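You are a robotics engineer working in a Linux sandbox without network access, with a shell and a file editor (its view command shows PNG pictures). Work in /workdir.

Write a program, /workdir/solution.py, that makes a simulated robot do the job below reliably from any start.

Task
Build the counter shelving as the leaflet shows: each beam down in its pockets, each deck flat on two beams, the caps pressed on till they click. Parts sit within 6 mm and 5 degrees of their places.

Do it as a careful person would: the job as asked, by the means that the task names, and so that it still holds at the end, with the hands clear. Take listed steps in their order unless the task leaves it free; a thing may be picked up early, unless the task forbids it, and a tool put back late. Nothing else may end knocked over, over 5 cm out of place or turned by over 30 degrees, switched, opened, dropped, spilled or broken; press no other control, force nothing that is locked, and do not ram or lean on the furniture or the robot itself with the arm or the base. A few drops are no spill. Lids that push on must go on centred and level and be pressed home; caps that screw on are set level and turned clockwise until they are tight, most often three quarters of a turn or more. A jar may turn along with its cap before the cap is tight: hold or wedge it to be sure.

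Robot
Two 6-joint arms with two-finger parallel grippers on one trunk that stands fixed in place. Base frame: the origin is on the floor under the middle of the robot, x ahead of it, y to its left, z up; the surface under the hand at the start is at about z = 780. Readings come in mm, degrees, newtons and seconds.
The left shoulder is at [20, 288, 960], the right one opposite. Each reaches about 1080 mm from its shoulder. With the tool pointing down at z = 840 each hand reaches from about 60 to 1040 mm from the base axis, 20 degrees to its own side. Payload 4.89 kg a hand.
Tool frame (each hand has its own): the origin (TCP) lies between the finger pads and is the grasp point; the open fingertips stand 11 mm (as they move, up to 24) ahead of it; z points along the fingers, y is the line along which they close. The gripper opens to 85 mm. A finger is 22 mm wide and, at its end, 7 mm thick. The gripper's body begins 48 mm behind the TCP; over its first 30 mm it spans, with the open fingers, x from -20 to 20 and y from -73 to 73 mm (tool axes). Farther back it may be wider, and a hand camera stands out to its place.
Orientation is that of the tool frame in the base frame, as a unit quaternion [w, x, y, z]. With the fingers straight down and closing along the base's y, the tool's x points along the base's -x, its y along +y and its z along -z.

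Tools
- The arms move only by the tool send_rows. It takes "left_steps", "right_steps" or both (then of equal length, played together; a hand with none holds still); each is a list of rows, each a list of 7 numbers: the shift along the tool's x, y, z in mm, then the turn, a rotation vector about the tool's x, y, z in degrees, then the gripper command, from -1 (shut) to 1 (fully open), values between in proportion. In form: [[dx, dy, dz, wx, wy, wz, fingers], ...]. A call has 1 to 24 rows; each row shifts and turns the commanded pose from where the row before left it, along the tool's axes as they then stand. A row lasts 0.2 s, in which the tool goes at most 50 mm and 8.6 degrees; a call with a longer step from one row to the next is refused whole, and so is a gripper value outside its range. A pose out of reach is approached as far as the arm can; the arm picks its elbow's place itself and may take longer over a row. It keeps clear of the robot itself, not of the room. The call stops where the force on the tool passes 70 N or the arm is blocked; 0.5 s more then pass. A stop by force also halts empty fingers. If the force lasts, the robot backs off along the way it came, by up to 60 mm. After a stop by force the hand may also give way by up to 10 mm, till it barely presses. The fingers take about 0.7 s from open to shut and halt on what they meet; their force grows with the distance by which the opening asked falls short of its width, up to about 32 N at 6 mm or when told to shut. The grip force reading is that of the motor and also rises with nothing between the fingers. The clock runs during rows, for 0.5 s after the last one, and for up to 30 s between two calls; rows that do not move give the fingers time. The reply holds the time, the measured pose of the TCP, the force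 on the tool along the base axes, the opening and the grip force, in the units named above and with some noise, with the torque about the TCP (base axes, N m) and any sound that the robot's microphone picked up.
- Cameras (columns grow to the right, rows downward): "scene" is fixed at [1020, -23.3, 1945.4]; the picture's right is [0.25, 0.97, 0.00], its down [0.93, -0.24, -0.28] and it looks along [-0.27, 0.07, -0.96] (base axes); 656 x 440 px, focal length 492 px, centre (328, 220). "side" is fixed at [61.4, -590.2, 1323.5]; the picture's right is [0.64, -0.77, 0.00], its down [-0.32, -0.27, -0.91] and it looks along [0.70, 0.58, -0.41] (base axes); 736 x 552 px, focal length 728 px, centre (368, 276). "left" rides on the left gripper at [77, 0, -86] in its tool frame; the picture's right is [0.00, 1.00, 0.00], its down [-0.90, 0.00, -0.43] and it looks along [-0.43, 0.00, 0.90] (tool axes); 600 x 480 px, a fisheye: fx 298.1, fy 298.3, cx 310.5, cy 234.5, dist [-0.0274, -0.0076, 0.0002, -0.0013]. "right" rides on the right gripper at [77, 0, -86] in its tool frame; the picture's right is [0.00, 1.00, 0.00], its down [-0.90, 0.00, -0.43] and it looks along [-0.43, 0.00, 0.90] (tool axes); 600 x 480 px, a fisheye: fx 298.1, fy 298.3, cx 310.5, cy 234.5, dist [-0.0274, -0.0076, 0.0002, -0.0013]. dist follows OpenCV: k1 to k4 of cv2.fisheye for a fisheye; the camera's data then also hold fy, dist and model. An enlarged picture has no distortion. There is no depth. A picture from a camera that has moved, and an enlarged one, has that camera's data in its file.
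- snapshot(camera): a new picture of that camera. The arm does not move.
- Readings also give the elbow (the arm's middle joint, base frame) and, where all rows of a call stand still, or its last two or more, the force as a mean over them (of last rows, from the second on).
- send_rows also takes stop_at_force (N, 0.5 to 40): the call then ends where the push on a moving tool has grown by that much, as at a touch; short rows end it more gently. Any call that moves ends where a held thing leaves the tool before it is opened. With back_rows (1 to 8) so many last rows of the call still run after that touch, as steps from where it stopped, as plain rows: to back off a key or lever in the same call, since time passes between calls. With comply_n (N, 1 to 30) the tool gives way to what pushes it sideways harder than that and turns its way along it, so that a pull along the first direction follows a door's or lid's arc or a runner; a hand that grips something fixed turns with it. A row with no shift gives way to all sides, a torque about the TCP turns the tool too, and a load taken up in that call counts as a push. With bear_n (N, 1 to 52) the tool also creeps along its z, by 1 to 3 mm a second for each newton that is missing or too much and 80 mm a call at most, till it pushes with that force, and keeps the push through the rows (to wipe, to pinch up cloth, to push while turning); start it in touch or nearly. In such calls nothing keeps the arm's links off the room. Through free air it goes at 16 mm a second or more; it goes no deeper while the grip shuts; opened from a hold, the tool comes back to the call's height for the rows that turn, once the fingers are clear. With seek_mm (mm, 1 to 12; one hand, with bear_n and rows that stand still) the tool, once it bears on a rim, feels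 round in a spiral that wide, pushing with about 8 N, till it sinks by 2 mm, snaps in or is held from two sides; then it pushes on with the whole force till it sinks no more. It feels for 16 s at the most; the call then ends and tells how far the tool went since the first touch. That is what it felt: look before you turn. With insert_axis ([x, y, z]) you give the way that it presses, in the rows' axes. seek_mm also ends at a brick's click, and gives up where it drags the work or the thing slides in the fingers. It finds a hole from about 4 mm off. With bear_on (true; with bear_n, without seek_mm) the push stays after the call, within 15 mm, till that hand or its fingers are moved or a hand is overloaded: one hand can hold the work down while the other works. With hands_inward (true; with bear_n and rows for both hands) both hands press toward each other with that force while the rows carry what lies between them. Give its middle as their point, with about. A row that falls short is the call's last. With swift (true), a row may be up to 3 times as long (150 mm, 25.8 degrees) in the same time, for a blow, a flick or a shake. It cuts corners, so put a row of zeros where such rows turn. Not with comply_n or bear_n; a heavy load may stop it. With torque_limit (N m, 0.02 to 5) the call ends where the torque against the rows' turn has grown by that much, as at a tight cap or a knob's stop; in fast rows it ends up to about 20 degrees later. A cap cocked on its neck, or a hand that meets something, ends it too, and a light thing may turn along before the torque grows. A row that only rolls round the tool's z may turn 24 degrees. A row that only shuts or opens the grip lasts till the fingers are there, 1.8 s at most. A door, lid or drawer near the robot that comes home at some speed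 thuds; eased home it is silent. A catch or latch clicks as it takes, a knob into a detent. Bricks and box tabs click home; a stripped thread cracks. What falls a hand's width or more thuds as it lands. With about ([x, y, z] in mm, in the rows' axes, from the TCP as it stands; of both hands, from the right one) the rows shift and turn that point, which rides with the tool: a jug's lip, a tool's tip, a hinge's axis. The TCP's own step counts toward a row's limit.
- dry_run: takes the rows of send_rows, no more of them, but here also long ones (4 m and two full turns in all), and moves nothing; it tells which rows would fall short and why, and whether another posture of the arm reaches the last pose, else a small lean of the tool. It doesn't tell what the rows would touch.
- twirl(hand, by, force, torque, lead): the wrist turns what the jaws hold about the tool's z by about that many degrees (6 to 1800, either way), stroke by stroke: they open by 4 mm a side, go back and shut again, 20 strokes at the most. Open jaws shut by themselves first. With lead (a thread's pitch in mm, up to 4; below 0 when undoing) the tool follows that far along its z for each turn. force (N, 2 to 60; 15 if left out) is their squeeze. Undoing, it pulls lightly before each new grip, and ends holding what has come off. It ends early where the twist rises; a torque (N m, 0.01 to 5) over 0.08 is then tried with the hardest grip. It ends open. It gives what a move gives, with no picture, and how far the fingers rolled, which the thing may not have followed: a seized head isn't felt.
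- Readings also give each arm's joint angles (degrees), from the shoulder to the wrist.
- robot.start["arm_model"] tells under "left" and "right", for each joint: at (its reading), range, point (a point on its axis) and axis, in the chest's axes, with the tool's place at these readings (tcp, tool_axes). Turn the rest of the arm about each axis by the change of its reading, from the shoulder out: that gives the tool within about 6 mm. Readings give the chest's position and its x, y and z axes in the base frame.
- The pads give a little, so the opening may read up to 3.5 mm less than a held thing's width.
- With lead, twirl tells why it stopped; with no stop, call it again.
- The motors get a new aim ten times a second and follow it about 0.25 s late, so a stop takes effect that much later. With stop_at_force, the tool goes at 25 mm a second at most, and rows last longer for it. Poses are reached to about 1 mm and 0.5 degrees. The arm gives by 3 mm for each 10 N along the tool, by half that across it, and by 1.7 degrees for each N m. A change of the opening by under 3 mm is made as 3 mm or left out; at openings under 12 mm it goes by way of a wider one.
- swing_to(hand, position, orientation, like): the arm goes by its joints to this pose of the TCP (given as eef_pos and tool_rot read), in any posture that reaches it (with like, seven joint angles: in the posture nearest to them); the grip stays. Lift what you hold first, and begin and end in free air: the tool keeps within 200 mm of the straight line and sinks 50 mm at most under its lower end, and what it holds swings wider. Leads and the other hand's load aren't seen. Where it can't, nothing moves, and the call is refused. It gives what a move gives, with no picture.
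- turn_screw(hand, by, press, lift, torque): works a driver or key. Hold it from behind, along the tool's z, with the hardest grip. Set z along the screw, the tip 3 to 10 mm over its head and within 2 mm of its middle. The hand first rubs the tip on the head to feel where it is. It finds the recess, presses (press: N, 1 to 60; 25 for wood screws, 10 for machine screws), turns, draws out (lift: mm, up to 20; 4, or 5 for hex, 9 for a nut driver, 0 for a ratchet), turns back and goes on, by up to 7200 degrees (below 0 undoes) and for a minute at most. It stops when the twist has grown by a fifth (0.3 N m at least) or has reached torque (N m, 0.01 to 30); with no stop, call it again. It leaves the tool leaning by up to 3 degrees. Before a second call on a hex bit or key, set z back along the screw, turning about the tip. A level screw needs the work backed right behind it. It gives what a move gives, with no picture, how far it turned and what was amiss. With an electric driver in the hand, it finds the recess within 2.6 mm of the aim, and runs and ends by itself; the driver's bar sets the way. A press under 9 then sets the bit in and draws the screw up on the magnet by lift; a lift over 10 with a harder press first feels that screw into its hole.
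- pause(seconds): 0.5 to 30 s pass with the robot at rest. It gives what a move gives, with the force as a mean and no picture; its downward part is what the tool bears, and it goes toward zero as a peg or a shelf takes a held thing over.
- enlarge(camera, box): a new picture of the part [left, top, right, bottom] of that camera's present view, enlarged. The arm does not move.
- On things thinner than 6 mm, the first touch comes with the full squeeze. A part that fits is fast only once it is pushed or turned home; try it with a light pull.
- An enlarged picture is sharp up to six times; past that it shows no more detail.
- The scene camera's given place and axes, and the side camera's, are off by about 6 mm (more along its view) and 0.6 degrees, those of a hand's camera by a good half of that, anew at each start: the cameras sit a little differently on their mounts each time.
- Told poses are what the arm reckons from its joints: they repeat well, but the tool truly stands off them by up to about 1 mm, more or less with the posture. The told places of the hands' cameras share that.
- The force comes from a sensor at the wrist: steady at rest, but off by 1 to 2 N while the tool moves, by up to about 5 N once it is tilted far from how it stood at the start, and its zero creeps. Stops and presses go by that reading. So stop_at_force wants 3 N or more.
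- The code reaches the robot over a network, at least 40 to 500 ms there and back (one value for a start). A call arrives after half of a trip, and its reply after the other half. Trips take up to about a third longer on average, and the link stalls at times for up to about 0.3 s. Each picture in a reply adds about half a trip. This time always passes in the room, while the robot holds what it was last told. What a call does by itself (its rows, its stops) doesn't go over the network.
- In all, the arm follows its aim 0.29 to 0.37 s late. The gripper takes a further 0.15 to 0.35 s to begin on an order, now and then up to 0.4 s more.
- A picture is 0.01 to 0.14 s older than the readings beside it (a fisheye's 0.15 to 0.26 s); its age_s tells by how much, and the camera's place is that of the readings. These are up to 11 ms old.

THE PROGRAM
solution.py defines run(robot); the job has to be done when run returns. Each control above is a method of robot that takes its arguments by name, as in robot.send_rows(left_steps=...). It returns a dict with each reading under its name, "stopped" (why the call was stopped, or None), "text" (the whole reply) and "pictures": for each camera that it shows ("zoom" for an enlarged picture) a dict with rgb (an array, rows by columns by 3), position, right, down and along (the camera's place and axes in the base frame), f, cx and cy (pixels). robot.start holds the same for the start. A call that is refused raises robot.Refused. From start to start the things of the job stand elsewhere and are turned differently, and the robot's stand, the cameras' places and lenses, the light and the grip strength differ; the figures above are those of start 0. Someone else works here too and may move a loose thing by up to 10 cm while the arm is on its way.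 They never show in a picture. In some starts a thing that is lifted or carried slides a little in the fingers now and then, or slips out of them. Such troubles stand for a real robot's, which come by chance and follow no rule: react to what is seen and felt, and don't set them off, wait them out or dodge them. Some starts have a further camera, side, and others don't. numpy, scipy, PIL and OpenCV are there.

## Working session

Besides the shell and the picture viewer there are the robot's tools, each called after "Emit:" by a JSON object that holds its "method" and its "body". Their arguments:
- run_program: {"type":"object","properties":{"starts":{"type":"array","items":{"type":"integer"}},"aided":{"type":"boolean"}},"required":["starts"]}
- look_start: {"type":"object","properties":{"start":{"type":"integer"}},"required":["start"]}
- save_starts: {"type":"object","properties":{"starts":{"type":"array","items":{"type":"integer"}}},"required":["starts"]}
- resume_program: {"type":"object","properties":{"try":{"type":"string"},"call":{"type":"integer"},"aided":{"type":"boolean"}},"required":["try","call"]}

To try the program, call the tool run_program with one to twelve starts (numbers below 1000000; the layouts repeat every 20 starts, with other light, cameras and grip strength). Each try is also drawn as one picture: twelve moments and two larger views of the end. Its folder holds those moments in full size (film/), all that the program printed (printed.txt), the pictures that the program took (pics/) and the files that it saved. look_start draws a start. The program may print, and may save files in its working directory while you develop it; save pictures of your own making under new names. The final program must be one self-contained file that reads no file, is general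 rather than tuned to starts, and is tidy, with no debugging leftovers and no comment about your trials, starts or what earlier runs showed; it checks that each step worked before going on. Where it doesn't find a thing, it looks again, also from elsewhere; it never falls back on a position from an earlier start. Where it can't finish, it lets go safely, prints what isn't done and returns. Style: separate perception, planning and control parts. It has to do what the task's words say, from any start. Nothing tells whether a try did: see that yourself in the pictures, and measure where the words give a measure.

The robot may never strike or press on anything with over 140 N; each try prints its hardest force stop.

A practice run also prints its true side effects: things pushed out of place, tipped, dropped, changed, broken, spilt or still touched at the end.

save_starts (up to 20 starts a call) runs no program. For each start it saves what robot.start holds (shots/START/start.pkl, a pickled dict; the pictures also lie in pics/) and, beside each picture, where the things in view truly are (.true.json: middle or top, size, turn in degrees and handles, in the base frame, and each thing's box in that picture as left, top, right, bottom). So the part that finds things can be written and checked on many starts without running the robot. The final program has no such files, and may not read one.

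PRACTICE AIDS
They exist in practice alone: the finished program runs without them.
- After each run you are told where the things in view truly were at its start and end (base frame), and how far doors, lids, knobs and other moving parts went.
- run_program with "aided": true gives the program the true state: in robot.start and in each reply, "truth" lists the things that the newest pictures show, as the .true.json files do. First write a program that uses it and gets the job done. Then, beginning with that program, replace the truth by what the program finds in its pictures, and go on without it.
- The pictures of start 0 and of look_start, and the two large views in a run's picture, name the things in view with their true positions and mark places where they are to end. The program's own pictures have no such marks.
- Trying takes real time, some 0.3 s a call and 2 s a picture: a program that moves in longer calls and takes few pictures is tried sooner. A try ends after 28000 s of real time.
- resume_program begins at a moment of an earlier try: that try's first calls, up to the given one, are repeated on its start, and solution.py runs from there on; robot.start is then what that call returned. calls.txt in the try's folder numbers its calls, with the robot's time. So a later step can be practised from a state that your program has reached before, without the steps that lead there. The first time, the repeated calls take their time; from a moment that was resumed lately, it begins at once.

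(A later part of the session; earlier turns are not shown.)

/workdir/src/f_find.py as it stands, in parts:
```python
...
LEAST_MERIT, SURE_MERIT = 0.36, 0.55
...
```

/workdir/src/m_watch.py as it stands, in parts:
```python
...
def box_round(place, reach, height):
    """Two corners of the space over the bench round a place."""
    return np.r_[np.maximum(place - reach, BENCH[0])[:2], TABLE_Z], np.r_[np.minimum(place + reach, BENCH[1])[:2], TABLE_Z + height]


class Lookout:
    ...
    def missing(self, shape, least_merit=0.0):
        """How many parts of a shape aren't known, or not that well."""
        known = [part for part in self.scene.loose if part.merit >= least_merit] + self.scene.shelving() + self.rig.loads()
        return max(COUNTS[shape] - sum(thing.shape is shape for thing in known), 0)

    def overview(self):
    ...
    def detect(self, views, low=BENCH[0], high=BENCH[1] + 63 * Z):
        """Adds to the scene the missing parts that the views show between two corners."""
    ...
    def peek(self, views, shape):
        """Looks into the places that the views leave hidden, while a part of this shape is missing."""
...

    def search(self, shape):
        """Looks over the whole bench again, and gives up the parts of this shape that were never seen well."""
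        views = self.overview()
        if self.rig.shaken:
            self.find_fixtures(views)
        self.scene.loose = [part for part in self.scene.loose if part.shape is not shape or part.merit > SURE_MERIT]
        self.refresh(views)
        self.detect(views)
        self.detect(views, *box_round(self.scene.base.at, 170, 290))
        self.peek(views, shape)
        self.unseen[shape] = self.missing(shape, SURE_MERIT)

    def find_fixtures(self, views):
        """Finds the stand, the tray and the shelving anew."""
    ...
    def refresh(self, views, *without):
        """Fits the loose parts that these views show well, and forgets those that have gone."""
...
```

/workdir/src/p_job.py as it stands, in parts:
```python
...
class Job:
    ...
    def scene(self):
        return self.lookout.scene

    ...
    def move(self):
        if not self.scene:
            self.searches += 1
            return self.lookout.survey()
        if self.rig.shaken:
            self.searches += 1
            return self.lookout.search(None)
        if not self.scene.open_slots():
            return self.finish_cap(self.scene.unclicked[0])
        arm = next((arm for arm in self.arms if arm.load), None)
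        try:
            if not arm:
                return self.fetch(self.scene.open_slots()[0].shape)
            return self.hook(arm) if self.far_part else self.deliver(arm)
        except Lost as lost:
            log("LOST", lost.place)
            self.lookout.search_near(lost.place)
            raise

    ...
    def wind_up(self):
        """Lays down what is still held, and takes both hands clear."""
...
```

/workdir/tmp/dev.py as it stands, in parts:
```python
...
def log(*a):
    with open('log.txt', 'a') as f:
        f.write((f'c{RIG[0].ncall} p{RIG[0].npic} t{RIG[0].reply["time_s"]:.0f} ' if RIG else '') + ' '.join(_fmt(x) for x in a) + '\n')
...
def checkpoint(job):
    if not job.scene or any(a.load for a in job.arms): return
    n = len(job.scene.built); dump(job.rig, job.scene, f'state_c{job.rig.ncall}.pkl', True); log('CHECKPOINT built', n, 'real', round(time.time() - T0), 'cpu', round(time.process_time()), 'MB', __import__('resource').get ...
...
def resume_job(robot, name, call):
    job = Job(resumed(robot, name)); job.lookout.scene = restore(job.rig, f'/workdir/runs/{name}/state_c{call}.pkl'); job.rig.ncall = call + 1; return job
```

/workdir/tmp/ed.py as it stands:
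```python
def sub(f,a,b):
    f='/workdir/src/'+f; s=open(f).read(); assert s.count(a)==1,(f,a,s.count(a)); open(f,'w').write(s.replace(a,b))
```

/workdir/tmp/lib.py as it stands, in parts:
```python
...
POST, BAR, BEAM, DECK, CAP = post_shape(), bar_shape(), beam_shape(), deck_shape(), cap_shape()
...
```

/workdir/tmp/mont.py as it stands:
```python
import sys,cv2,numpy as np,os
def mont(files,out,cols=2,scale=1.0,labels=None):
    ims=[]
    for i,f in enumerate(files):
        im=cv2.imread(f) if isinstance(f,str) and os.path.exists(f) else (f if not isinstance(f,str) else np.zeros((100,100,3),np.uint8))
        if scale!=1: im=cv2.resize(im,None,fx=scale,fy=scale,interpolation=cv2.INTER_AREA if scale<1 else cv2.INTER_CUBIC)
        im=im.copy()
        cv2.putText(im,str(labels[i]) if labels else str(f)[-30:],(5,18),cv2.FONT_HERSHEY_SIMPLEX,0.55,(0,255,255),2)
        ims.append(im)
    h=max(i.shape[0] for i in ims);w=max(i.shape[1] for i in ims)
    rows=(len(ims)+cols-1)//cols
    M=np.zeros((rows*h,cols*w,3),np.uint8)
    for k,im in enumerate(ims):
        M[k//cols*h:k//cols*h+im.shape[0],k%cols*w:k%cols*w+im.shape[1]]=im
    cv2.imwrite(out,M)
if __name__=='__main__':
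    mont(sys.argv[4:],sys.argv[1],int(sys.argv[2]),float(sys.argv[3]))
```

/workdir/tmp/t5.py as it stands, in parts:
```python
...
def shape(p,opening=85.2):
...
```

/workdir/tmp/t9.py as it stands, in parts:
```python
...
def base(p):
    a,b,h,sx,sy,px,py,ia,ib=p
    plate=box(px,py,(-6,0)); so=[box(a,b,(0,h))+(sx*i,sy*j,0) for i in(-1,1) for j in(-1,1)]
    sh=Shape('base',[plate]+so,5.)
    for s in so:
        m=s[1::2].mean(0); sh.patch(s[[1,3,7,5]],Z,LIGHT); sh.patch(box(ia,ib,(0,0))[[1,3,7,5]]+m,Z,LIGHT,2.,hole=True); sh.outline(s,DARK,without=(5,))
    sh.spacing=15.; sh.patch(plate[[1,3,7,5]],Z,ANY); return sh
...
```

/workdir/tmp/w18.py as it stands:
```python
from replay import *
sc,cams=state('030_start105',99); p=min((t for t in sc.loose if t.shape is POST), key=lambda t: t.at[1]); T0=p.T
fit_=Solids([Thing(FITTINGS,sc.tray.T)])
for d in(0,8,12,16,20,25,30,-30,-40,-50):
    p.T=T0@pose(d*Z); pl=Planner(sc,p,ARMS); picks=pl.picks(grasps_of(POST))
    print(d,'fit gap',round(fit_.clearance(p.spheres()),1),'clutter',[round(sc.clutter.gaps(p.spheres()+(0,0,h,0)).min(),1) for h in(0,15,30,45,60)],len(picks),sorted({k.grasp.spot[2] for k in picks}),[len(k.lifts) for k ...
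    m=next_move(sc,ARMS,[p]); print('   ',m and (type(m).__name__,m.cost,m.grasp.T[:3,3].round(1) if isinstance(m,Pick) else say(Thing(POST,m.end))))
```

```bash
cd /workdir/tmp; export OMP_NUM_THREADS=1; cat ed.py; python3 - <<'E'
from ed import sub
sub('m_watch.py','''    def search(self, shape):
        """Looks over the whole bench again, and gives up the parts of this shape that were never seen well."""
        views = self.overview()
        if self.rig.shaken:
            self.find_fixtures(views)
        self.scene.loose = [part for part in self.scene.loose if part.shape is not shape or part.merit > SURE_MERIT]
        self.refresh(views)
        self.detect(views)
        self.detect(views, *box_round(self.scene.base.at, 170, 290))
        self.peek(views, shape)
        self.unseen[shape] = self.missing(shape, SURE_MERIT)
''','''    def look_over(self, *doubted):
        """Looks over the whole bench again, and gives up the parts of these shapes that were never seen well."""
        views = self.overview()
        if self.rig.shaken:
            self.find_fixtures(views)
        self.scene.loose = [part for part in self.scene.loose if part.shape not in doubted or part.merit > SURE_MERIT]
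        self.refresh(views)
        self.detect(views)
        self.detect(views, *box_round(self.scene.base.at, 170, 290))
        return views

    def search(self, shape):
        """Looks everywhere for the parts of a shape."""
        self.peek(self.look_over(shape), shape)
        self.unseen[shape] = self.missing(shape, SURE_MERIT)
''')
sub('p_job.py','return self.lookout.search(None)','return self.lookout.look_over()')
E
cd /workdir; cat > tmp/e42.py <<'E'
def run(robot):
    job = resume_job(robot, '030_start105', 99)
    for _ in range(12):
        try: job.move()
        except Trouble as t: log('TROUBLE', t); job.inspected = []
        checkpoint(job)
        if sum(s.shape is POST for s in job.scene.built) == 4: break
    job.wind_up()
E
tmp/build.sh tmp/dev.py tmp/e42.py; cd tmp; time python3 w18.py; grep -n "CHECKPOINT\|MOVE\|TROUBLE" ../runs/030_start105/log.txt | head -30
```

```text
def sub(f,a,b):
    f='/workdir/src/'+f; s=open(f).read(); assert s.count(a)==1,(f,a,s.count(a)); open(f,'w').write(s.replace(a,b))
0 fit gap -1.8 clutter [np.float64(1.3), np.float64(3.9), np.float64(1.3), np.float64(-3.0), np.float64(0.3)] 36 [np.float64(-28.0), np.float64(-19.0), np.float64(-10.0)] [0, 0, 0, 0, 0, 0]
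    ('Pick', np.float64(86.95), array([-0. , 16.4, -3.7]))
8 fit gap -0.8 clutter [np.float64(5.0), np.float64(5.0), np.float64(5.0), np.float64(-3.0), np.float64(0.3)] 38 [np.float64(-28.0), np.float64(-19.0), np.float64(-10.0)] [0, 0, 0, 0, 0, 0]
    ('Pick', np.float64(86.95), array([-0. , 16.4, -3.7]))
12 fit gap 2.2 clutter [np.float64(5.0), np.float64(5.0), np.float64(5.0), np.float64(-3.0), np.float64(0.3)] 38 [np.float64(-28.0), np.float64(-19.0), np.float64(-10.0)] [2, 2, 0, 0, 0, 0]
    ('Pick', np.float64(6.783361834284153), array([-0. , 16.4, -3.7]))
16 fit gap 5.9 clutter [np.float64(1.3), np.float64(1.3), np.float64(1.3), np.float64(-3.0), np.float64(0.3)] 40 [np.float64(-28.0), np.float64(-19.0), np.float64(-10.0)] [2, 2, 2, 2, 2, 2]
    ('Pick', np.float64(8.133048940265065), array([ -0. ,  16.4, -12.7]))
20 fit gap 9.7 clutter [np.float64(1.3), np.float64(1.3), np.float64(1.3), np.float64(-3.0), np.float64(0.3)] 42 [np.float64(-28.0), np.float64(-19.0), np.float64(-10.0)] [2, 2, 2, 2, 0, 0]
    ('Pick', np.float64(8.133048940265065), array([ -0. ,  16.4, -12.7]))
25 fit gap 10.2 clutter [np.float64(-2.0), np.float64(-3.0), np.float64(-3.0), np.float64(-3.0), np.float64(0.3)] 44 [np.float64(-28.0), np.float64(-19.0), np.float64(-10.0)] [0, 0, 0, 0, 0, 0]
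    ('Drag', np.float64(90.35129546809195), '[ 740 -494  798] az-130 el-1 roll0')
30 fit gap 10.2 clutter [np.float64(-2.0), np.float64(-3.0), np.float64(-3.0), np.float64(-3.0), np.float64(-2.0)] 42 [np.float64(-28.0), np.float64(-19.0), np.float64(-10.0)] [0, 0, 0, 0, 0, 0]
    ('Drag', np.float64(90.4575630384135), '[ 751 -492  798] az-128 el-1 roll0')
-30 fit gap -1.8 clutter [np.float64(-2.0), np.float64(-2.0), np.float64(-2.0), np.float64(-3.0), np.float64(-2.0)] 38 [np.float64(-19.0), np.float64(-10.0), np.float64(47.0), np.float64(56.0), np.float64(65.0)] [3, 3, 3, 3, 0, 0]
    ('Pick', np.float64(55.294347526754), array([ 0. , 16.4, 40.7]))
-40 fit gap -1.2 clutter [np.float64(-2.0), np.float64(-2.0), np.float64(-2.0), np.float64(-3.0), np.float64(-2.0)] 40 [np.float64(47.0), np.float64(56.0), np.float64(65.0)] [2, 2, 2, 2, 2, 2]
    ('Pick', np.float64(55.1), array([ 0. , 16.4, 40.7]))
-50 fit gap 7.0 clutter [np.float64(-2.0), np.float64(-2.0), np.float64(-2.0), np.float64(-3.0), np.float64(0.3)] 44 [np.float64(47.0), np.float64(56.0), np.float64(65.0)] [2, 2, 2, 2, 2, 2]
    ('Pick', np.float64(30.1), array([ 0. , 16.4, 53.3]))
5:c36 p16 t64 CHECKPOINT built 0 real 133 cpu 27 MB 671
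8:c42 p18 t108 MOVE Pick post [856.1 -206.1 913.2 -0.09 -0.24 126.5] right 6.51 [-0.00 15.5 -2.66 98.9 98.9 -44.0]
28:c66 p27 t156 CHECKPOINT built 1 real 240 cpu 36 MB 671
30:c73 p29 t180 MOVE Pick post [972.6 -379.7 787.8 -9.29 123.4 -123.6] right 27.1 [0.00 -19.4 -28.0 -69.3 69.3 69.3]
53:c99 p38 t229 CHECKPOINT built 2 real 336 cpu 42 MB 671
55:c105 p40 t255 MOVE Pick post [866.9 -395.9 797.6 90.9 0.04 0.02] right 77.5 [5.55 20.7 -3.68 92.5 71.0 -71.0]
59:c117 p41 t287 TROUBLE the right hand met something
60:c117 p41 t287 CHECKPOINT built 2 real 407 cpu 59 MB 671
63:c127 p46 t313 MOVE Pick post [979.1 -166.6 789.3 88.6 23.1 21.7] right 80.0 [-5.55 20.7 -21.7 67.4 87.9 -51.7]
109:c161 p61 t369 CHECKPOINT built 3 real 528 cpu 72 MB 671
111:c167 p63 t392 MOVE Pick post [867.0 -396.0 796.8 91.5 0.05 0.07] right 77.5 [5.55 20.7 -3.68 67.4 -87.9 51.7]
115:c179 p64 t419 TROUBLE the right hand met something
116:c179 p64 t419 CHECKPOINT built 3 real 586 cpu 83 MB 671
119:c189 p69 t442 MOVE Pick post [867.1 -395.8 797.0 91.4 -0.70 0.80] right 78.2 [0.00 19.4 -19.0 75.7 58.1 -58.1]
123:c199 p70 t470 TROUBLE the fingers didn't shut on a post
124:c199 p70 t470 CHECKPOINT built 3 real 640 cpu 95 MB 671
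127:c209 p75 t493 MOVE Pick post [866.7 -396.4 796.4 91.6 -0.02 0.03] right 78.2 [0.00 19.4 -19.0 61.5 -80.2 80.2]
131:c219 p76 t521 TROUBLE the fingers didn't shut on a post
132:c219 p76 t521 CHECKPOINT built 3 real 694 cpu 106 MB 671
135:c229 p81 t542 MOVE Pick post [866.9 -395.9 796.6 91.7 -0.90 0.85] right 78.9 [0.00 19.4 -19.0 61.5 80.2 -80.2]
139:c239 p82 t570 TROUBLE the fingers didn't shut on a post
140:c239 p82 t570 CHECKPOINT built 3 real 748 cpu 118 MB 671
143:c249 p87 t593 MOVE Pick post [867.0 -396.4 796.3 92.1 -0.24 0.46] right 78.9 [0.00 19.4 -19.0 75.7 -58.1 58.1]
147:c259 p88 t620 TROUBLE the fingers didn't shut on a post
148:c259 p88 t620 CHECKPOINT built 3 real 804 cpu 129 MB 671
151:c269 p93 t642 MOVE Pick post [867.2 -396.0 796.1 92.2 -0.62 0.86] right 79.9 [-3.16 21.6 -30.8 36.5 58.1 -88.2]
155:c279 p94 t669 TROUBLE the fingers didn't shut on a post
156:c279 p94 t669 CHECKPOINT built 3 real 860 cpu 140 MB 671
159:c289 p99 t694 MOVE Pick post [866.8 -396.5 795.7 92.6 0.36 -0.12] right 79.2 [3.16 21.6 -30.8 56.0 35.2 -72.9]
163:c298 p100 t719 TROUBLE the fingers didn't shut on a post
real	0m33.722s
user	0m33.530s
sys	0m0.102s
```

Emit:
{"method": "resume_program", "body": {"try": "030_start105", "call": 99}}

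```text
start 105: the program ran to its end; ended at 1103 s after 441 calls; force stops 0; side effects: none; picture: runs/033_start105/film.png
truly, at the start (base frame, mm): shelving post middle [855.0, -207.0, 913.0], turned -53.0 degrees; shelving post middle [972.0, -381.0, 787.0], turned 8.0 degrees; shelving post middle [865.0, -397.0, 798.0], turned -2.0 degrees; shelving post middle [978.0, -168.0, 789.0], turned 28.0 degrees; shelving beam middle [780.0, -280.0, 799.0], turned -90.0 degrees; shelving beam middle [747.0, -280.0, 799.0], turned -90.0 degrees; shelving beam middle [714.0, -280.0, 799.0], turned -90.0 degrees; shelving beam middle [681.0, -280.0, 799.0], turned -90.0 degrees; shelving beam middle [648.0, -280.0, 799.0], turned -90.0 degrees; shelving beam middle [615.0, -280.0, 799.0], turned -90.0 degrees; shelving deck middle [626.0, 381.0, 806.0], turned -78.0 degrees; shelving deck middle [765.0, 375.0, 806.0], turned -90.0 degrees; shelving deck middle [958.0, 402.0, 803.0], turned -7.0 degrees; post cap middle [606.0, 224.0, 797.0], turned -3.0 degrees; post cap middle [700.0, 232.0, 797.0], turned -90.0 degrees; post cap middle [635.0, -132.0, 797.0], turned -90.0 degrees
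truly, at the end (base frame, mm): shelving post middle [704.0, 146.0, 921.0], turned -92.0 degrees; shelving post middle [696.0, -74.0, 921.0], turned 88.0 degrees; shelving post middle [857.0, -418.0, 795.0], turned -1.0 degrees; shelving post middle [624.0, 149.0, 921.0], turned 88.0 degrees; shelving beam middle [773.0, -295.0, 799.0], turned -91.0 degrees; shelving beam middle [740.0, -294.0, 799.0], turned -91.0 degrees; shelving beam middle [707.0, -293.0, 799.0], turned -91.0 degrees; shelving beam middle [674.0, -292.0, 799.0], turned -91.0 degrees; shelving beam middle [641.0, -292.0, 799.0], turned -91.0 degrees; shelving beam middle [608.0, -291.0, 799.0], turned -91.0 degrees; shelving deck middle [635.0, 370.0, 806.0], turned -79.0 degrees; shelving deck middle [773.0, 361.0, 806.0], turned -91.0 degrees; shelving deck middle [965.0, 392.0, 803.0], turned -2.0 degrees; post cap middle [611.0, 213.0, 797.0], turned -4.0 degrees; post cap middle [705.0, 219.0, 797.0], turned -91.0 degrees; post cap middle [632.0, -143.0, 797.0], turned -91.0 degrees
```

```bash
cd /workdir; grep -v "post [-0-9]* [-0-9]* 0\.\|^.*  post " runs/033_start105/log.txt | cut -c1-200 | head -150
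```

```text
c106 p2 t249 inspect post [866.9 -395.9 798.1] [0.70 0.69 0.67] [[0.66 0.49] [0.68 0.69] [0.68 0.67]]
c106 p2 t249 MOVE Pick post [866.7 -396.0 797.5 90.9 -0.10 0.20] right 87.0 [-0.00 16.4 -3.68 80.2 80.2 -61.5]
c110 p3 t261 glance 0.78 114.7 [-0.02 -0.51 0.01] 0.09
c112 p3 t266 approach None [-0.31 -0.42 -0.15 0.11 0.06 0.10] [-0.10 -0.70 -0.10]
c113 p3 t268 shut 19.9 20 [-0.70 -0.70 0.30] 36.8
c113 p3 t268 lifted 19.9 [-0.70 -0.70 0.30]
c114 p3 t269   pull 0.00 4.60 [-1.00 3.90 0.20] [0.10 0.60 0.20] [400.3 450.6 1150.1]
c115 p3 t271   pull 0.10 8.70 [-0.30 8.00 0.00] [0.00 0.60 0.10] [400.3 450.7 1150.0]
c116 p3 t273   pull 0.30 15.8 [0.90 15.1 0.80] [0.20 0.60 0.40] [400.4 450.9 1149.9]
c123 p3 t288   press 2.50 0.00 [-1.30 0.10 4.20] []
c124 p3 t290   press 5.00 0.00 [-2.90 0.20 10.0] []
c125 p3 t292   press 7.50 0.00 [-4.20 0.40 13.7] []
c126 p3 t293   press 10.0 0.00 [-6.00 0.40 19.7] []
c127 p3 t294   press 12.5 0.00 [-7.10 0.70 23.1] []
c128 p3 t296   press 15.0 0.00 [-9.00 0.60 28.9] []
c129 p3 t298   press 17.5 0.00 [-9.60 0.90 32.2] []
c130 p3 t299   press 20.0 -0.10 [-11.4 1.00 38.3] []
c131 p3 t300   press 22.5 -0.10 [-12.3 0.90 41.5] []
c132 p3 t302   press 25.0 -0.10 [-13.9 1.00 47.0] []
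c133 p3 t303   press 27.5 -0.10 [-14.8 1.20 50.8] []
c134 p3 t305   pull 0.70 4.60 [5.50 4.30 0.20] [-14.8 0.90 51.1] [858.5 310.3 811.8]
c135 p3 t307   pull 0.80 11.5 [4.00 11.2 0.20] [-14.5 0.60 51.0] [858.6 310.3 811.8]
c136 p3 t308   pull 1.00 16.6 [8.00 16.3 0.10] [-14.7 0.40 51.0] [858.6 310.3 811.8]
c137 p3 t310   pull 1.10 21.3 [6.60 21.0 0.20] [-14.2 0.00 50.9] [858.7 310.2 811.8]
c138 p3 t312   pull 1.30 28.4 [5.80 28.1 0.20] [-14.2 -0.30 51.0] [858.7 310.2 811.8]
c139 p3 t313   pull 1.60 32.1 [5.10 31.8 0.10] [-13.9 -0.70 50.9] [858.7 310.1 811.8]
c140 p3 t315   pull 2.10 36.1 [4.90 35.8 0.00] [-13.5 -0.80 51.0] [858.8 310.1 811.8]
c141 p3 t317   pull 4.60 37.4 [3.50 37.1 -1.00] [-13.2 -1.00 50.5] [858.8 310.0 811.8]
c142 p3 t319   pull 4.80 41.3 [3.30 41.0 -0.50] [-12.8 -1.30 50.6] [858.9 309.9 811.8]
c143 p3 t320   pull 5.10 47.8 [3.10 47.5 -0.70] [-13.3 -1.60 50.9] [858.9 309.9 811.8]
c144 p3 t322   pull 5.40 52.8 [7.20 52.5 -0.60] [-12.5 -2.30 50.7] [859.3 309.7 811.8]
c145 p3 t324   pull 5.90 56.4 [5.30 56.1 -0.90] [-11.9 -3.20 50.6] [859.4 309.5 811.8]
c146 p3 t325   pull 10.9 52.1 [0.80 51.8 -0.50] [-5.40 -13.2 48.7] [860.5 305.3 811.8]
c147 p3 t327   pull 11.2 56.3 [-0.10 56.0 0.00] [-5.70 -12.9 49.3] [860.5 305.3 811.8]
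c148 p3 t328   pull 11.4 63.5 [-2.50 63.2 1.80] [-5.60 -13.3 49.2] [860.5 305.3 811.8]
c152 p3 t337 CHECKPOINT built 2 real 232 cpu 5 MB 187
c186 p18 t406 fixtures [0.29 -4.50 0.04 0.00 0.00 -0.41] [0.80 -4.22 -1.10 -0.00 -0.00 -0.48]
c186 p18 t406 CHECKPOINT built 2 real 311 cpu 8 MB 399
c191 p20 t423 inspect post [978.8 -166.4 788.9] [0.81 0.80 0.78] [[1.71 0.67] [1.78 1.18] [1.78 178.9]]
c191 p20 t423 MOVE Pick post [978.1 -167.4 790.0 88.4 24.4 20.9] right 78.1 [-5.55 20.7 -3.68 67.4 87.9 -51.7]
c194 p21 t430 glance 0.75 112.6 [0.25 0.09 -0.61] 0.17
c196 p21 t435 approach None [-0.85 -0.09 -0.10 -0.15 0.00 -0.29] [0.80 -0.20 -0.80]
c197 p21 t437 shut 20.4 20 [1.10 0.30 4.60] 37.0
c198 p21 t440 lifted 20.4 [0.10 0.00 -2.70]
c199 p22 t440 load 1 False 0.90 74.1 [0.69 -1.88 0.41 -0.01 0.90 -0.12]
c199 p22 t440 INSERT front left post 10.9
c202 p22 t453 watched True [0.63 255.4 135.8]
c204 p24 t453 shelving 0.74 221.2 [-0.61 -0.09 1.09 0.01 0.01 0.08]
c204 p24 t453 shelving 0.62 227.4 [0.74 0.37 -0.96 0.00 -0.04 0.01]
c204 p24 t453 load 2 True 0.85 112.8 [0.12 -0.17 0.18 -0.14 0.05 -0.07]
c204 p24 t453 align [-1.34 -0.65 1.06] 0.40 False
c209 p27 t458 shelving 0.71 233.6 [0.04 0.03 0.22 0.03 0.01 0.13]
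c209 p27 t458 shelving 0.64 224.3 [0.58 0.93 -1.00 -0.00 -0.05 -0.13]
c209 p27 t458 load 3 True 0.86 145.6 [0.15 -0.19 0.20 0.22 0.00 -0.16]
c209 p27 t458 align [-0.14 -0.08 -0.45] 0.24 False
c211 p27 t463 descend 6 True [-0.14 -0.35 27.6] [-1.70 0.50 0.80] [-0.05 -0.02 -0.09]
c213 p29 t463 shelving 0.71 184.9 [-0.17 0.11 -0.10 0.02 0.01 0.04]
c213 p29 t463 shelving 0.64 223.2 [0.70 0.45 -1.09 -0.01 -0.05 -0.20]
c213 p29 t463 load 2 True 0.82 122.1 [-0.14 0.66 -0.21 -0.53 -0.08 -0.03]
c213 p29 t463   then 27.4
c214 p29 t466 descend 12 True [-1.08 -0.98 26.5] [-1.30 0.80 -1.40] [-0.15 -0.07 -0.25]
c216 p31 t466 shelving 0.71 186.5 [0.04 0.11 0.29 0.01 -0.00 0.03]
c216 p31 t466 shelving 0.64 222.2 [0.75 0.45 -1.24 -0.02 -0.04 -0.22]
c216 p31 t466 load 2 True 0.84 125.4 [0.02 0.26 0.52 -0.12 -0.32 0.06]
c216 p31 t466   then 26.7
c217 p31 t470 descend 20 False [-0.68 -0.14 0.00] [-1.40 1.50 14.5] [-0.21 -0.24 -0.15]
c222 p33 t475 shelving 0.72 188.1 [-0.24 -0.02 -0.18 0.01 0.00 0.01]
c222 p33 t475 shelving 0.66 236.3 [0.97 -0.16 -1.29 -0.03 -0.04 -0.26]
c222 p33 t475 SEATED front left post 0.83 146.7 [0.10 -0.02 -0.19 -0.11 0.14 -0.03]
c222 p33 t475 CHECKPOINT built 3 real 435 cpu 13 MB 399
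c228 p35 t494 inspect post [864.1 -402.8 794.9] [0.74 0.72 0.71] [[0.14 0.40] [0.13 0.69] [0.13 0.67]]
c228 p35 t494 MOVE Pick post [864.0 -402.7 795.0 93.3 -0.34 -0.18] right 89.5 [-0.00 19.4 -10.0 69.3 -69.3 69.3]
c231 p36 t499 glance 0.78 131.8 [-0.16 0.10 -0.22] 0.08
c233 p36 t504 approach None [-0.83 0.51 0.26 -0.07 0.11 0.11] [-0.20 0.40 0.30]
c234 p36 t506 shut 19.9 20 [0.10 0.20 0.20] 36.5
c234 p36 t506 lifted 19.9 [0.10 0.20 0.20]
c235 p36 t507   pull 0.10 6.60 [0.10 6.80 0.40] [0.00 0.40 0.10] [400.8 451.6 1151.4]
c236 p36 t509   pull 0.20 11.0 [-1.60 11.2 1.80] [-0.20 0.40 0.20] [400.8 451.6 1151.3]
c237 p36 t510   pull 0.30 17.5 [1.40 17.7 1.60] [-0.20 0.30 0.20] [400.9 451.8 1151.2]
c244 p36 t525   press 2.50 0.00 [-1.20 0.50 5.70] []
c245 p36 t527   press 5.00 0.00 [-2.40 0.60 9.50] []
c246 p36 t528   press 7.50 0.00 [-4.40 0.60 15.2] []
c247 p36 t530   press 10.0 0.00 [-5.70 0.80 19.3] []
c248 p36 t531   press 12.5 0.00 [-7.10 0.70 24.7] []
c249 p36 t532   press 15.0 0.00 [-7.80 0.90 28.4] []
c250 p36 t534   press 17.5 0.00 [-10.0 1.10 34.2] []
c251 p36 t536   press 20.0 -0.10 [-10.8 1.10 37.5] []
c252 p36 t537   press 22.5 -0.10 [-12.3 1.50 43.4] []
c253 p36 t538   press 25.0 -0.10 [-13.4 1.40 46.7] []
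c254 p36 t540   press 27.5 -0.10 [-14.6 1.30 51.0] []
c255 p36 t541   pull 0.50 4.41 [5.90 5.90 0.40] [-14.2 1.20 50.9] [860.2 304.8 811.8]
c256 p36 t543   pull 0.50 11.5 [4.20 13.0 0.40] [-14.2 0.80 51.1] [860.2 304.8 811.8]
c257 p36 t544   pull 0.70 16.2 [4.00 17.7 0.40] [-14.1 0.60 51.2] [860.2 304.8 811.8]
c258 p36 t546   pull 0.80 23.4 [6.80 24.9 0.50] [-13.9 0.20 51.2] [860.3 304.7 811.8]
c259 p36 t547   pull 1.20 28.1 [6.30 29.6 0.30] [-13.7 -0.10 51.3] [860.3 304.7 811.8]
c260 p36 t549   pull 1.50 32.0 [6.20 33.5 0.40] [-13.4 -0.50 51.1] [860.3 304.6 811.8]
c261 p36 t550   pull 2.30 36.8 [5.00 38.3 0.30] [-13.3 -0.50 51.2] [860.4 304.6 811.8]
c262 p36 t552   pull 6.70 31.7 [4.30 33.2 0.00] [-13.0 -0.50 51.0] [860.4 304.5 811.8]
c263 p36 t553   pull 7.00 36.7 [4.80 38.2 0.20] [-12.8 -0.90 50.9] [860.5 304.5 811.8]
c264 p36 t555   pull 10.2 35.3 [5.20 36.8 -0.30] [-12.7 -1.10 51.1] [860.5 304.4 811.8]
c265 p36 t556   pull 10.4 40.7 [5.60 42.2 -0.40] [-12.7 -1.50 51.5] [860.5 304.4 811.8]
c266 p36 t558   pull 10.6 45.2 [4.20 46.7 -0.80] [-12.8 -1.60 51.8] [860.5 304.2 811.9]
c267 p36 t559   pull 11.1 50.2 [6.70 51.7 -0.90] [-13.0 -2.10 51.9] [860.5 304.1 811.9]
c268 p36 t560   pull 11.5 56.4 [7.60 57.9 -0.50] [-11.5 -3.10 50.8] [860.6 303.8 811.9]
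c269 p36 t562   pull 15.4 52.9 [-1.20 54.4 -0.40] [-6.40 -12.4 51.1] [861.6 300.2 812.0]
c270 p36 t564   pull 15.6 57.5 [0.60 59.0 -0.20] [-6.50 -12.5 51.1] [861.7 300.2 812.0]
c271 p36 t565   pull 15.8 64.3 [0.10 65.8 1.70] [-6.80 -13.0 52.1] [861.7 300.2 812.0]
c275 p36 t574 CHECKPOINT built 3 real 689 cpu 14 MB 399
c309 p51 t641 fixtures [0.17 -4.00 0.13 -0.00 -0.00 -0.35] [1.05 -3.76 -1.19 -0.00 -0.01 -0.59]
c309 p51 t641 CHECKPOINT built 3 real 766 cpu 17 MB 405
c314 p53 t658 inspect post [861.7 -411.7 793.9] [0.75 0.74 0.72] [[3.14 0.94] [3.21 1.17] [3.21 179.2]]
c314 p53 t658 MOVE Pick post [861.3 -408.9 795.4 93.3 -0.53 -0.55] right 90.0 [-0.00 21.4 -16.3 58.1 58.1 -75.7]
c318 p54 t669 glance 0.75 120.6 [0.07 -0.23 -0.51] 0.19
c320 p54 t674 approach None [-0.17 -0.84 0.25 0.06 0.06 0.04] [0.90 0.80 -0.20]
c321 p54 t676 shut 19.9 20 [1.00 1.20 0.90] 37.1
c321 p54 t676 lifted 19.9 [1.00 1.20 0.90]
c322 p54 t677   pull -0.00 4.90 [0.70 6.10 0.90] [-0.10 0.20 -0.20] [401.3 449.7 1151.1]
c323 p54 t679   pull 0.10 11.3 [0.80 12.5 0.00] [-0.20 0.00 -0.10] [401.3 449.9 1151.1]
c324 p54 t681   pull 0.30 15.9 [2.60 17.1 0.00] [-0.20 0.30 -0.20] [401.4 450.0 1151.0]
c331 p54 t696   press 2.50 0.00 [-1.00 0.60 3.90] []
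c332 p54 t697   press 5.00 0.00 [-2.60 0.70 9.40] []
c333 p54 t698   press 7.50 0.00 [-4.10 0.80 13.3] []
c334 p54 t700   press 10.0 0.00 [-5.90 0.80 19.3] []
c335 p54 t701   press 12.5 0.00 [-6.70 1.10 22.4] []
c336 p54 t703   press 15.0 0.00 [-8.70 1.30 28.5] []
c337 p54 t704   press 17.5 0.00 [-9.70 1.30 32.0] []
c338 p54 t706   press 20.0 -0.10 [-11.1 1.30 37.3] []
c339 p54 t707   press 22.5 -0.10 [-12.4 1.40 41.2] []
c340 p54 t709   press 25.0 -0.10 [-14.4 2.20 47.2] []
c341 p54 t710   press 27.5 -0.10 [-15.6 2.10 50.9] []
c342 p54 t712   pull 0.50 4.19 [5.30 6.80 -0.10] [-15.1 1.80 50.4] [861.4 299.2 812.0]
c343 p54 t714   pull 0.90 10.9 [5.50 13.5 -0.20] [-15.1 1.60 51.0] [861.4 299.2 812.0]
c344 p54 t715   pull 1.00 14.7 [4.50 17.3 -0.20] [-15.1 1.20 50.6] [861.4 299.1 812.0]
c345 p54 t717   pull 1.20 19.5 [7.30 22.1 -0.20] [-14.8 1.00 50.9] [861.5 299.1 812.0]
c346 p54 t719   pull 1.40 23.7 [6.70 26.3 -0.10] [-14.8 0.80 51.0] [861.5 299.1 812.0]
c347 p54 t720   pull 1.71 30.4 [6.50 33.0 -0.10] [-14.8 0.60 50.8] [861.6 299.0 812.0]
c348 p54 t722   pull 2.11 34.4 [5.60 37.0 -0.30] [-14.2 0.00 50.6] [861.6 299.0 812.0]
c349 p54 t724   pull 5.51 32.2 [6.10 34.8 0.00] [-14.2 -0.20 50.9] [861.6 298.9 812.0]
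c350 p54 t726   pull 9.61 28.6 [4.70 31.2 0.70] [-13.9 -0.10 51.0] [861.7 298.8 812.0]
c351 p54 t727   pull 9.81 32.6 [6.10 35.2 0.70] [-13.9 -0.30 51.1] [861.7 298.8 812.0]
c352 p54 t729   pull 10.1 39.4 [4.20 42.0 0.50] [-13.8 -0.70 51.1] [862.0 298.7 811.9]
c353 p54 t731   pull 10.2 43.9 [6.80 46.5 0.40] [-13.9 -1.20 51.3] [862.0 298.7 811.9]
c354 p54 t732   pull 10.6 48.6 [7.90 51.2 0.40] [-15.5 -2.70 53.6] [862.0 298.5 811.9]
c355 p54 t734   pull 11.1 52.8 [7.80 55.4 0.50] [-14.4 -3.20 52.8] [862.1 298.4 811.9]
c356 p54 t736   pull 11.5 57.5 [4.40 60.1 0.40] [-14.6 -3.60 53.4] [862.2 298.2 811.9]
c357 p54 t737   pull 11.9 61.2 [1.90 63.9 0.40] [-13.4 -5.00 53.0] [862.3 297.6 811.9]
c361 p54 t747 CHECKPOINT built 3 real 1004 cpu 18 MB 405
c394 p69 t812 fixtures [-0.03 -1.01 -0.01 -0.00 0.00 -0.22] [0.06 -1.11 0.10 -0.00 -0.01 -0.23]
c394 p69 t812 CHECKPOINT built 3 real 1062 cpu 21 MB 410
c399 p71 t827 inspect post [859.7 -414.9 795.8] [0.53 0.76 0.75] [[0.42 0.41] [3.42 0.59] [3.42 0.60]]
```

View /workdir/runs/033_start105/film.png

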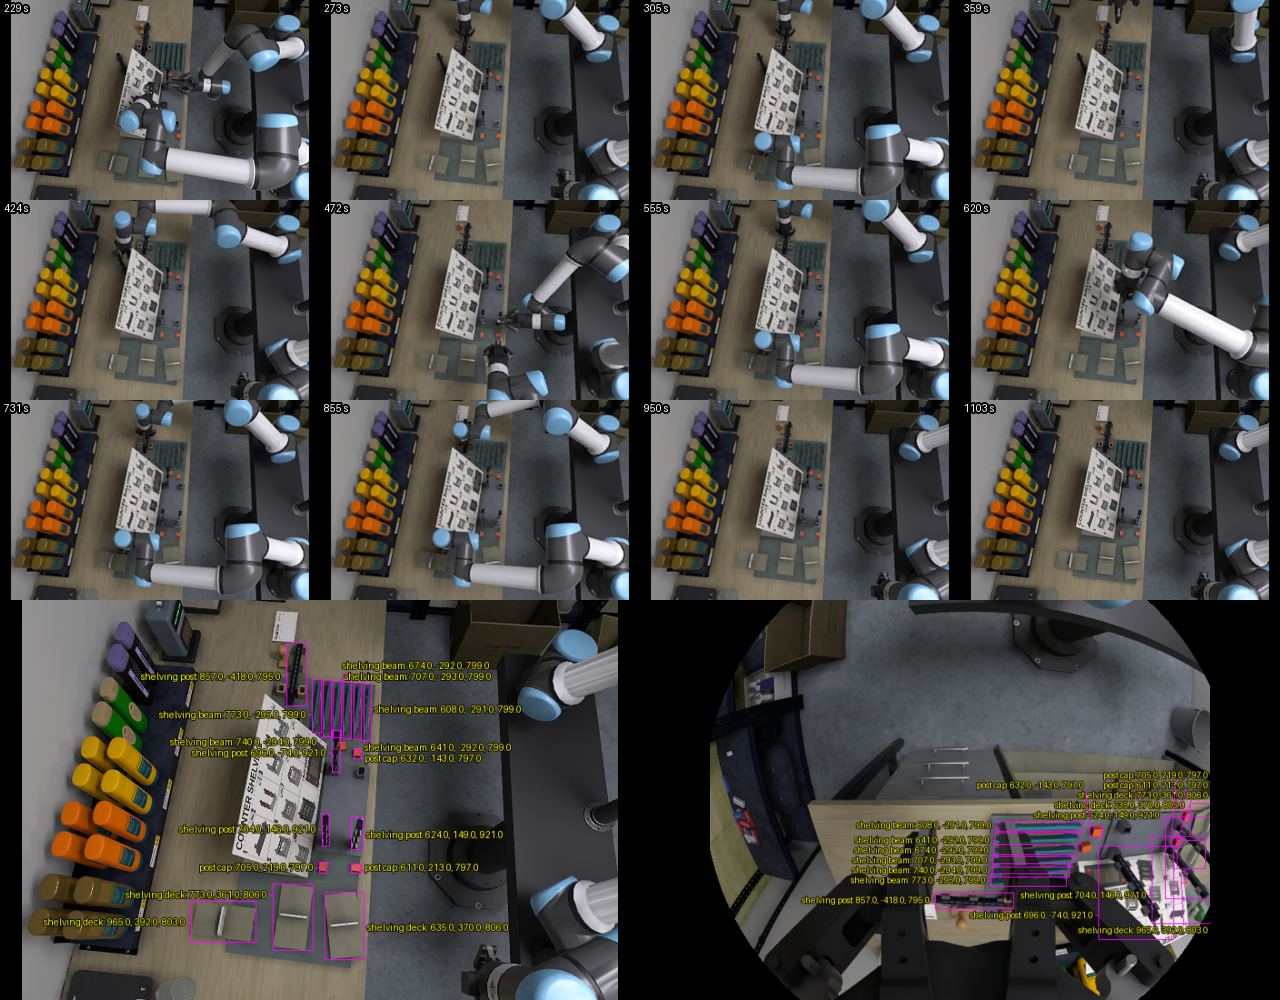

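```bash
cd /workdir; grep -v "post [-0-9]* [-0-9]* 0\.\|^.*  post \|  press" runs/033_start105/log.txt | cut -c1-200 | tail -n +118; cat tmp/pp.py | head -20; grep -n "HOLDER\|FITTINGS\|MATS" src/c_shapes.py
```

```text
c399 p71 t827 MOVE Pick post [859.5 -411.5 796.3 92.3 -0.87 -0.57] right 90.4 [0.00 21.6 -22.2 46.7 -46.7 80.9]
c402 p72 t832 glance 0.77 126.1 [0.05 0.46 -0.26] 0.20
c404 p72 t837 approach None [-0.80 -0.39 -0.00 -0.32 0.14 -0.17] [0.50 1.50 0.90]
c405 p72 t839 shut 19.9 20 [-2.00 0.80 0.70] 37.3
c405 p72 t839 lifted 19.9 [-2.00 0.80 0.70]
c406 p72 t840   pull 0.10 6.52 [-0.70 7.30 0.60] [-0.40 0.90 -0.30] [401.2 449.5 1151.0]
c407 p72 t842   pull 0.30 11.3 [-1.50 12.1 0.90] [-0.40 0.80 -0.20] [401.2 449.5 1150.9]
c408 p72 t843   pull 0.50 15.3 [-2.60 16.1 0.60] [-0.50 0.80 -0.20] [401.2 449.6 1150.9]
c426 p72 t874   pull 0.31 4.77 [4.50 7.90 0.70] [-14.4 1.10 51.4] [863.3 297.3 811.9]
c427 p72 t876   pull 0.51 11.3 [4.60 14.4 0.80] [-14.4 1.10 51.3] [863.3 297.2 811.9]
c428 p72 t877   pull 0.61 15.5 [4.50 18.6 0.60] [-14.0 0.80 51.2] [863.3 297.2 811.9]
c429 p72 t879   pull 1.01 20.3 [6.10 23.4 0.70] [-14.2 0.70 51.3] [863.4 297.2 811.9]
c430 p72 t880   pull 1.21 26.8 [5.90 29.9 0.00] [-14.1 0.20 51.7] [863.4 297.2 811.9]
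c431 p72 t882   pull 1.51 30.9 [5.30 34.0 0.30] [-13.7 -0.10 51.5] [863.4 297.1 811.9]
c432 p72 t883   pull 3.61 32.0 [3.20 35.2 0.70] [-13.4 -0.20 51.3] [863.5 297.1 811.9]
c433 p72 t885   pull 7.91 27.5 [4.40 30.6 1.50] [-13.1 -0.40 51.1] [863.5 297.0 811.9]
c434 p72 t886   pull 8.11 34.1 [3.90 37.2 1.50] [-13.1 -0.70 51.3] [863.5 297.0 811.9]
c435 p72 t888   pull 11.7 30.7 [3.20 33.9 0.80] [-12.7 -0.90 51.2] [863.6 296.9 811.9]
c436 p72 t889   pull 15.0 28.2 [3.20 31.4 1.30] [-10.8 -2.00 52.3] [863.6 296.9 811.9]
c437 p72 t891   pull 17.4 28.5 [3.90 31.6 0.90] [-10.7 -2.30 52.5] [863.6 296.9 811.9]
c438 p72 t892   pull 17.6 33.1 [4.40 36.2 0.90] [-10.7 -2.60 52.5] [863.6 296.8 811.9]
c439 p72 t894   pull 17.8 37.6 [3.50 40.8 0.90] [-10.4 -2.80 52.2] [863.6 296.8 811.9]
c440 p72 t895   pull 18.3 41.6 [3.10 44.8 0.80] [-10.3 -2.90 52.3] [863.7 296.8 811.9]
c441 p72 t897   pull 19.2 46.0 [6.60 49.1 -0.40] [-10.3 -3.20 52.5] [863.7 296.7 811.9]
c442 p72 t898   pull 25.4 36.0 [2.80 39.2 5.70] [-9.50 -3.60 52.0] [863.7 296.6 811.9]
c443 p72 t900   pull 25.9 41.0 [2.50 44.2 6.00] [-9.30 -3.60 52.2] [863.8 296.6 811.9]
c444 p72 t901   pull 27.3 44.0 [5.00 47.1 5.80] [-9.50 -4.00 52.2] [863.8 296.6 811.9]
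c448 p72 t909 CHECKPOINT built 3 real 1249 cpu 22 MB 410
c481 p87 t975 fixtures [0.09 -0.73 0.06 0.00 -0.00 -0.12] [0.15 -0.55 -0.25 -0.00 -0.00 -0.12]
c481 p87 t975 CHECKPOINT built 3 real 1309 cpu 25 MB 410
c486 p89 t1004 inspect post [857.9 -436.5 800.5] [0.29 0.54 0.75] [[2.83 1.24] [7.35 2.18] [23.6 179.4]]
c486 p89 t1004 CHECKPOINT built 3 real 1346 cpu 39 MB 411
c486 p89 t1004 MOVE Pick post [858.6 -413.4 795.4 -1.15 -130.5 122.8] right 90.8 [-0.00 -20.5 -26.3 -37.5 37.5 84.2]
c490 p90 t1013 glance 0.80 133.8 [-0.04 0.16 -0.46] 0.37
c492 p90 t1018 approach None [-0.05 -0.20 0.54 -0.28 0.30 0.19] [-0.80 2.00 1.60]
c493 p90 t1020 shut 19.9 20 [-3.20 3.00 2.90] 37.5
c493 p90 t1020 lifted 19.9 [-3.20 3.00 2.90]
c494 p90 t1021   pull 0.00 3.92 [-2.00 6.90 2.00] [0.20 0.80 -0.30] [401.2 449.5 1152.4]
c495 p90 t1023   pull 0.10 10.5 [-3.40 13.5 1.10] [0.00 0.90 -0.30] [401.2 449.6 1152.3]
c496 p90 t1024   pull 0.30 14.8 [-3.20 17.8 1.20] [-0.10 0.80 -0.50] [401.2 449.7 1152.2]
c514 p90 t1056   pull 0.30 4.89 [4.10 8.60 1.40] [-14.5 1.60 51.3] [863.3 296.3 812.0]
c515 p90 t1057   pull 0.50 11.9 [2.60 15.6 1.50] [-14.3 1.10 51.3] [863.4 296.3 812.0]
c516 p90 t1059   pull 0.60 16.0 [3.20 19.7 1.30] [-14.2 1.00 51.2] [863.4 296.2 812.0]
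c517 p90 t1060   pull 1.00 20.6 [6.30 24.3 0.60] [-14.4 0.90 51.6] [863.4 296.2 812.0]
c518 p90 t1062   pull 1.21 26.4 [4.70 30.1 0.50] [-14.1 0.30 51.3] [863.5 296.2 812.0]
c519 p90 t1063   pull 1.51 30.6 [4.10 34.3 0.30] [-14.0 0.20 51.5] [863.5 296.1 812.0]
c520 p90 t1064   pull 4.90 27.6 [2.20 31.3 1.00] [-13.1 0.20 51.1] [863.6 296.1 812.0]
c521 p90 t1066   pull 5.01 31.3 [3.60 35.0 1.20] [-13.5 -0.20 51.3] [863.6 296.0 812.0]
c522 p90 t1068   pull 5.50 35.1 [2.80 38.8 -2.30] [-13.0 -0.40 51.1] [863.6 296.0 812.0]
c523 p90 t1069   pull 11.8 28.8 [4.40 32.5 -2.10] [-13.0 -0.40 51.2] [863.7 295.9 812.0]
c524 p90 t1070   pull 15.2 26.1 [2.10 29.8 -1.30] [-12.7 -0.30 51.2] [863.7 295.9 812.0]
c525 p90 t1072   pull 18.3 25.7 [2.30 29.4 0.60] [-12.3 -0.50 50.8] [863.6 295.7 812.0]
c526 p90 t1073   pull 18.6 29.6 [3.40 33.3 0.40] [-12.4 -0.90 50.8] [863.7 295.7 812.0]
c527 p90 t1075   pull 18.9 33.9 [4.00 37.6 -2.00] [-12.4 -1.00 51.5] [863.7 295.7 812.0]
c528 p90 t1076   pull 19.2 40.9 [3.50 44.6 -2.00] [-12.0 -1.50 51.3] [863.7 295.6 812.0]
c529 p90 t1078   pull 19.6 45.8 [6.50 49.5 -2.70] [-12.2 -1.70 51.3] [863.8 295.5 812.0]
c530 p90 t1079   pull 19.9 49.8 [5.40 53.5 -1.30] [-11.6 -2.10 51.3] [863.8 295.5 812.0]
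c531 p90 t1081   pull 20.6 54.3 [5.40 58.0 -2.80] [-11.7 -2.50 51.6] [863.8 295.4 812.0]
c532 p90 t1082   pull 21.1 58.0 [4.60 61.7 -2.70] [-11.5 -2.80 51.3] [863.9 295.3 812.0]
c533 p90 t1084   pull 27.1 48.7 [-1.00 52.5 4.60] [-8.20 -6.80 49.7] [864.5 293.7 811.8]
c537 p90 t1092 CHECKPOINT built 3 real 1556 cpu 40 MB 411
# usage: pp.py RUN out cols scale n1 n2 ...   (montage of the program's n-th pictures; a-b ranges)
import sys,glob,os
sys.path.insert(0,'/workdir/tmp')
from mont import mont
run,out,cols,scale=sys.argv[1:5]
fs=sorted(glob.glob(f'/workdir/runs/{run}/pics/*_zoom.png'),key=lambda f:int(os.path.basename(f).split('_')[0]))
ns=[]
for a in sys.argv[5:]:
    ns+=list(range(int(a.split('-')[0]),int(a.split('-')[-1])+1))
mont([fs[n-1] for n in ns],out,int(cols),float(scale),[f'p{n}' for n in ns])
217:MATS, FITTINGS = Shape("mats", TRAY.solids[:3]), Shape("fittings", TRAY.solids[3:])
```

```bash
cd /workdir; python3 tmp/pp.py 033_start105 tmp/m1.png 3 0.75 1 2 3 34 35 36 52 53 54 70 71 72
```

```text
(no output)
```

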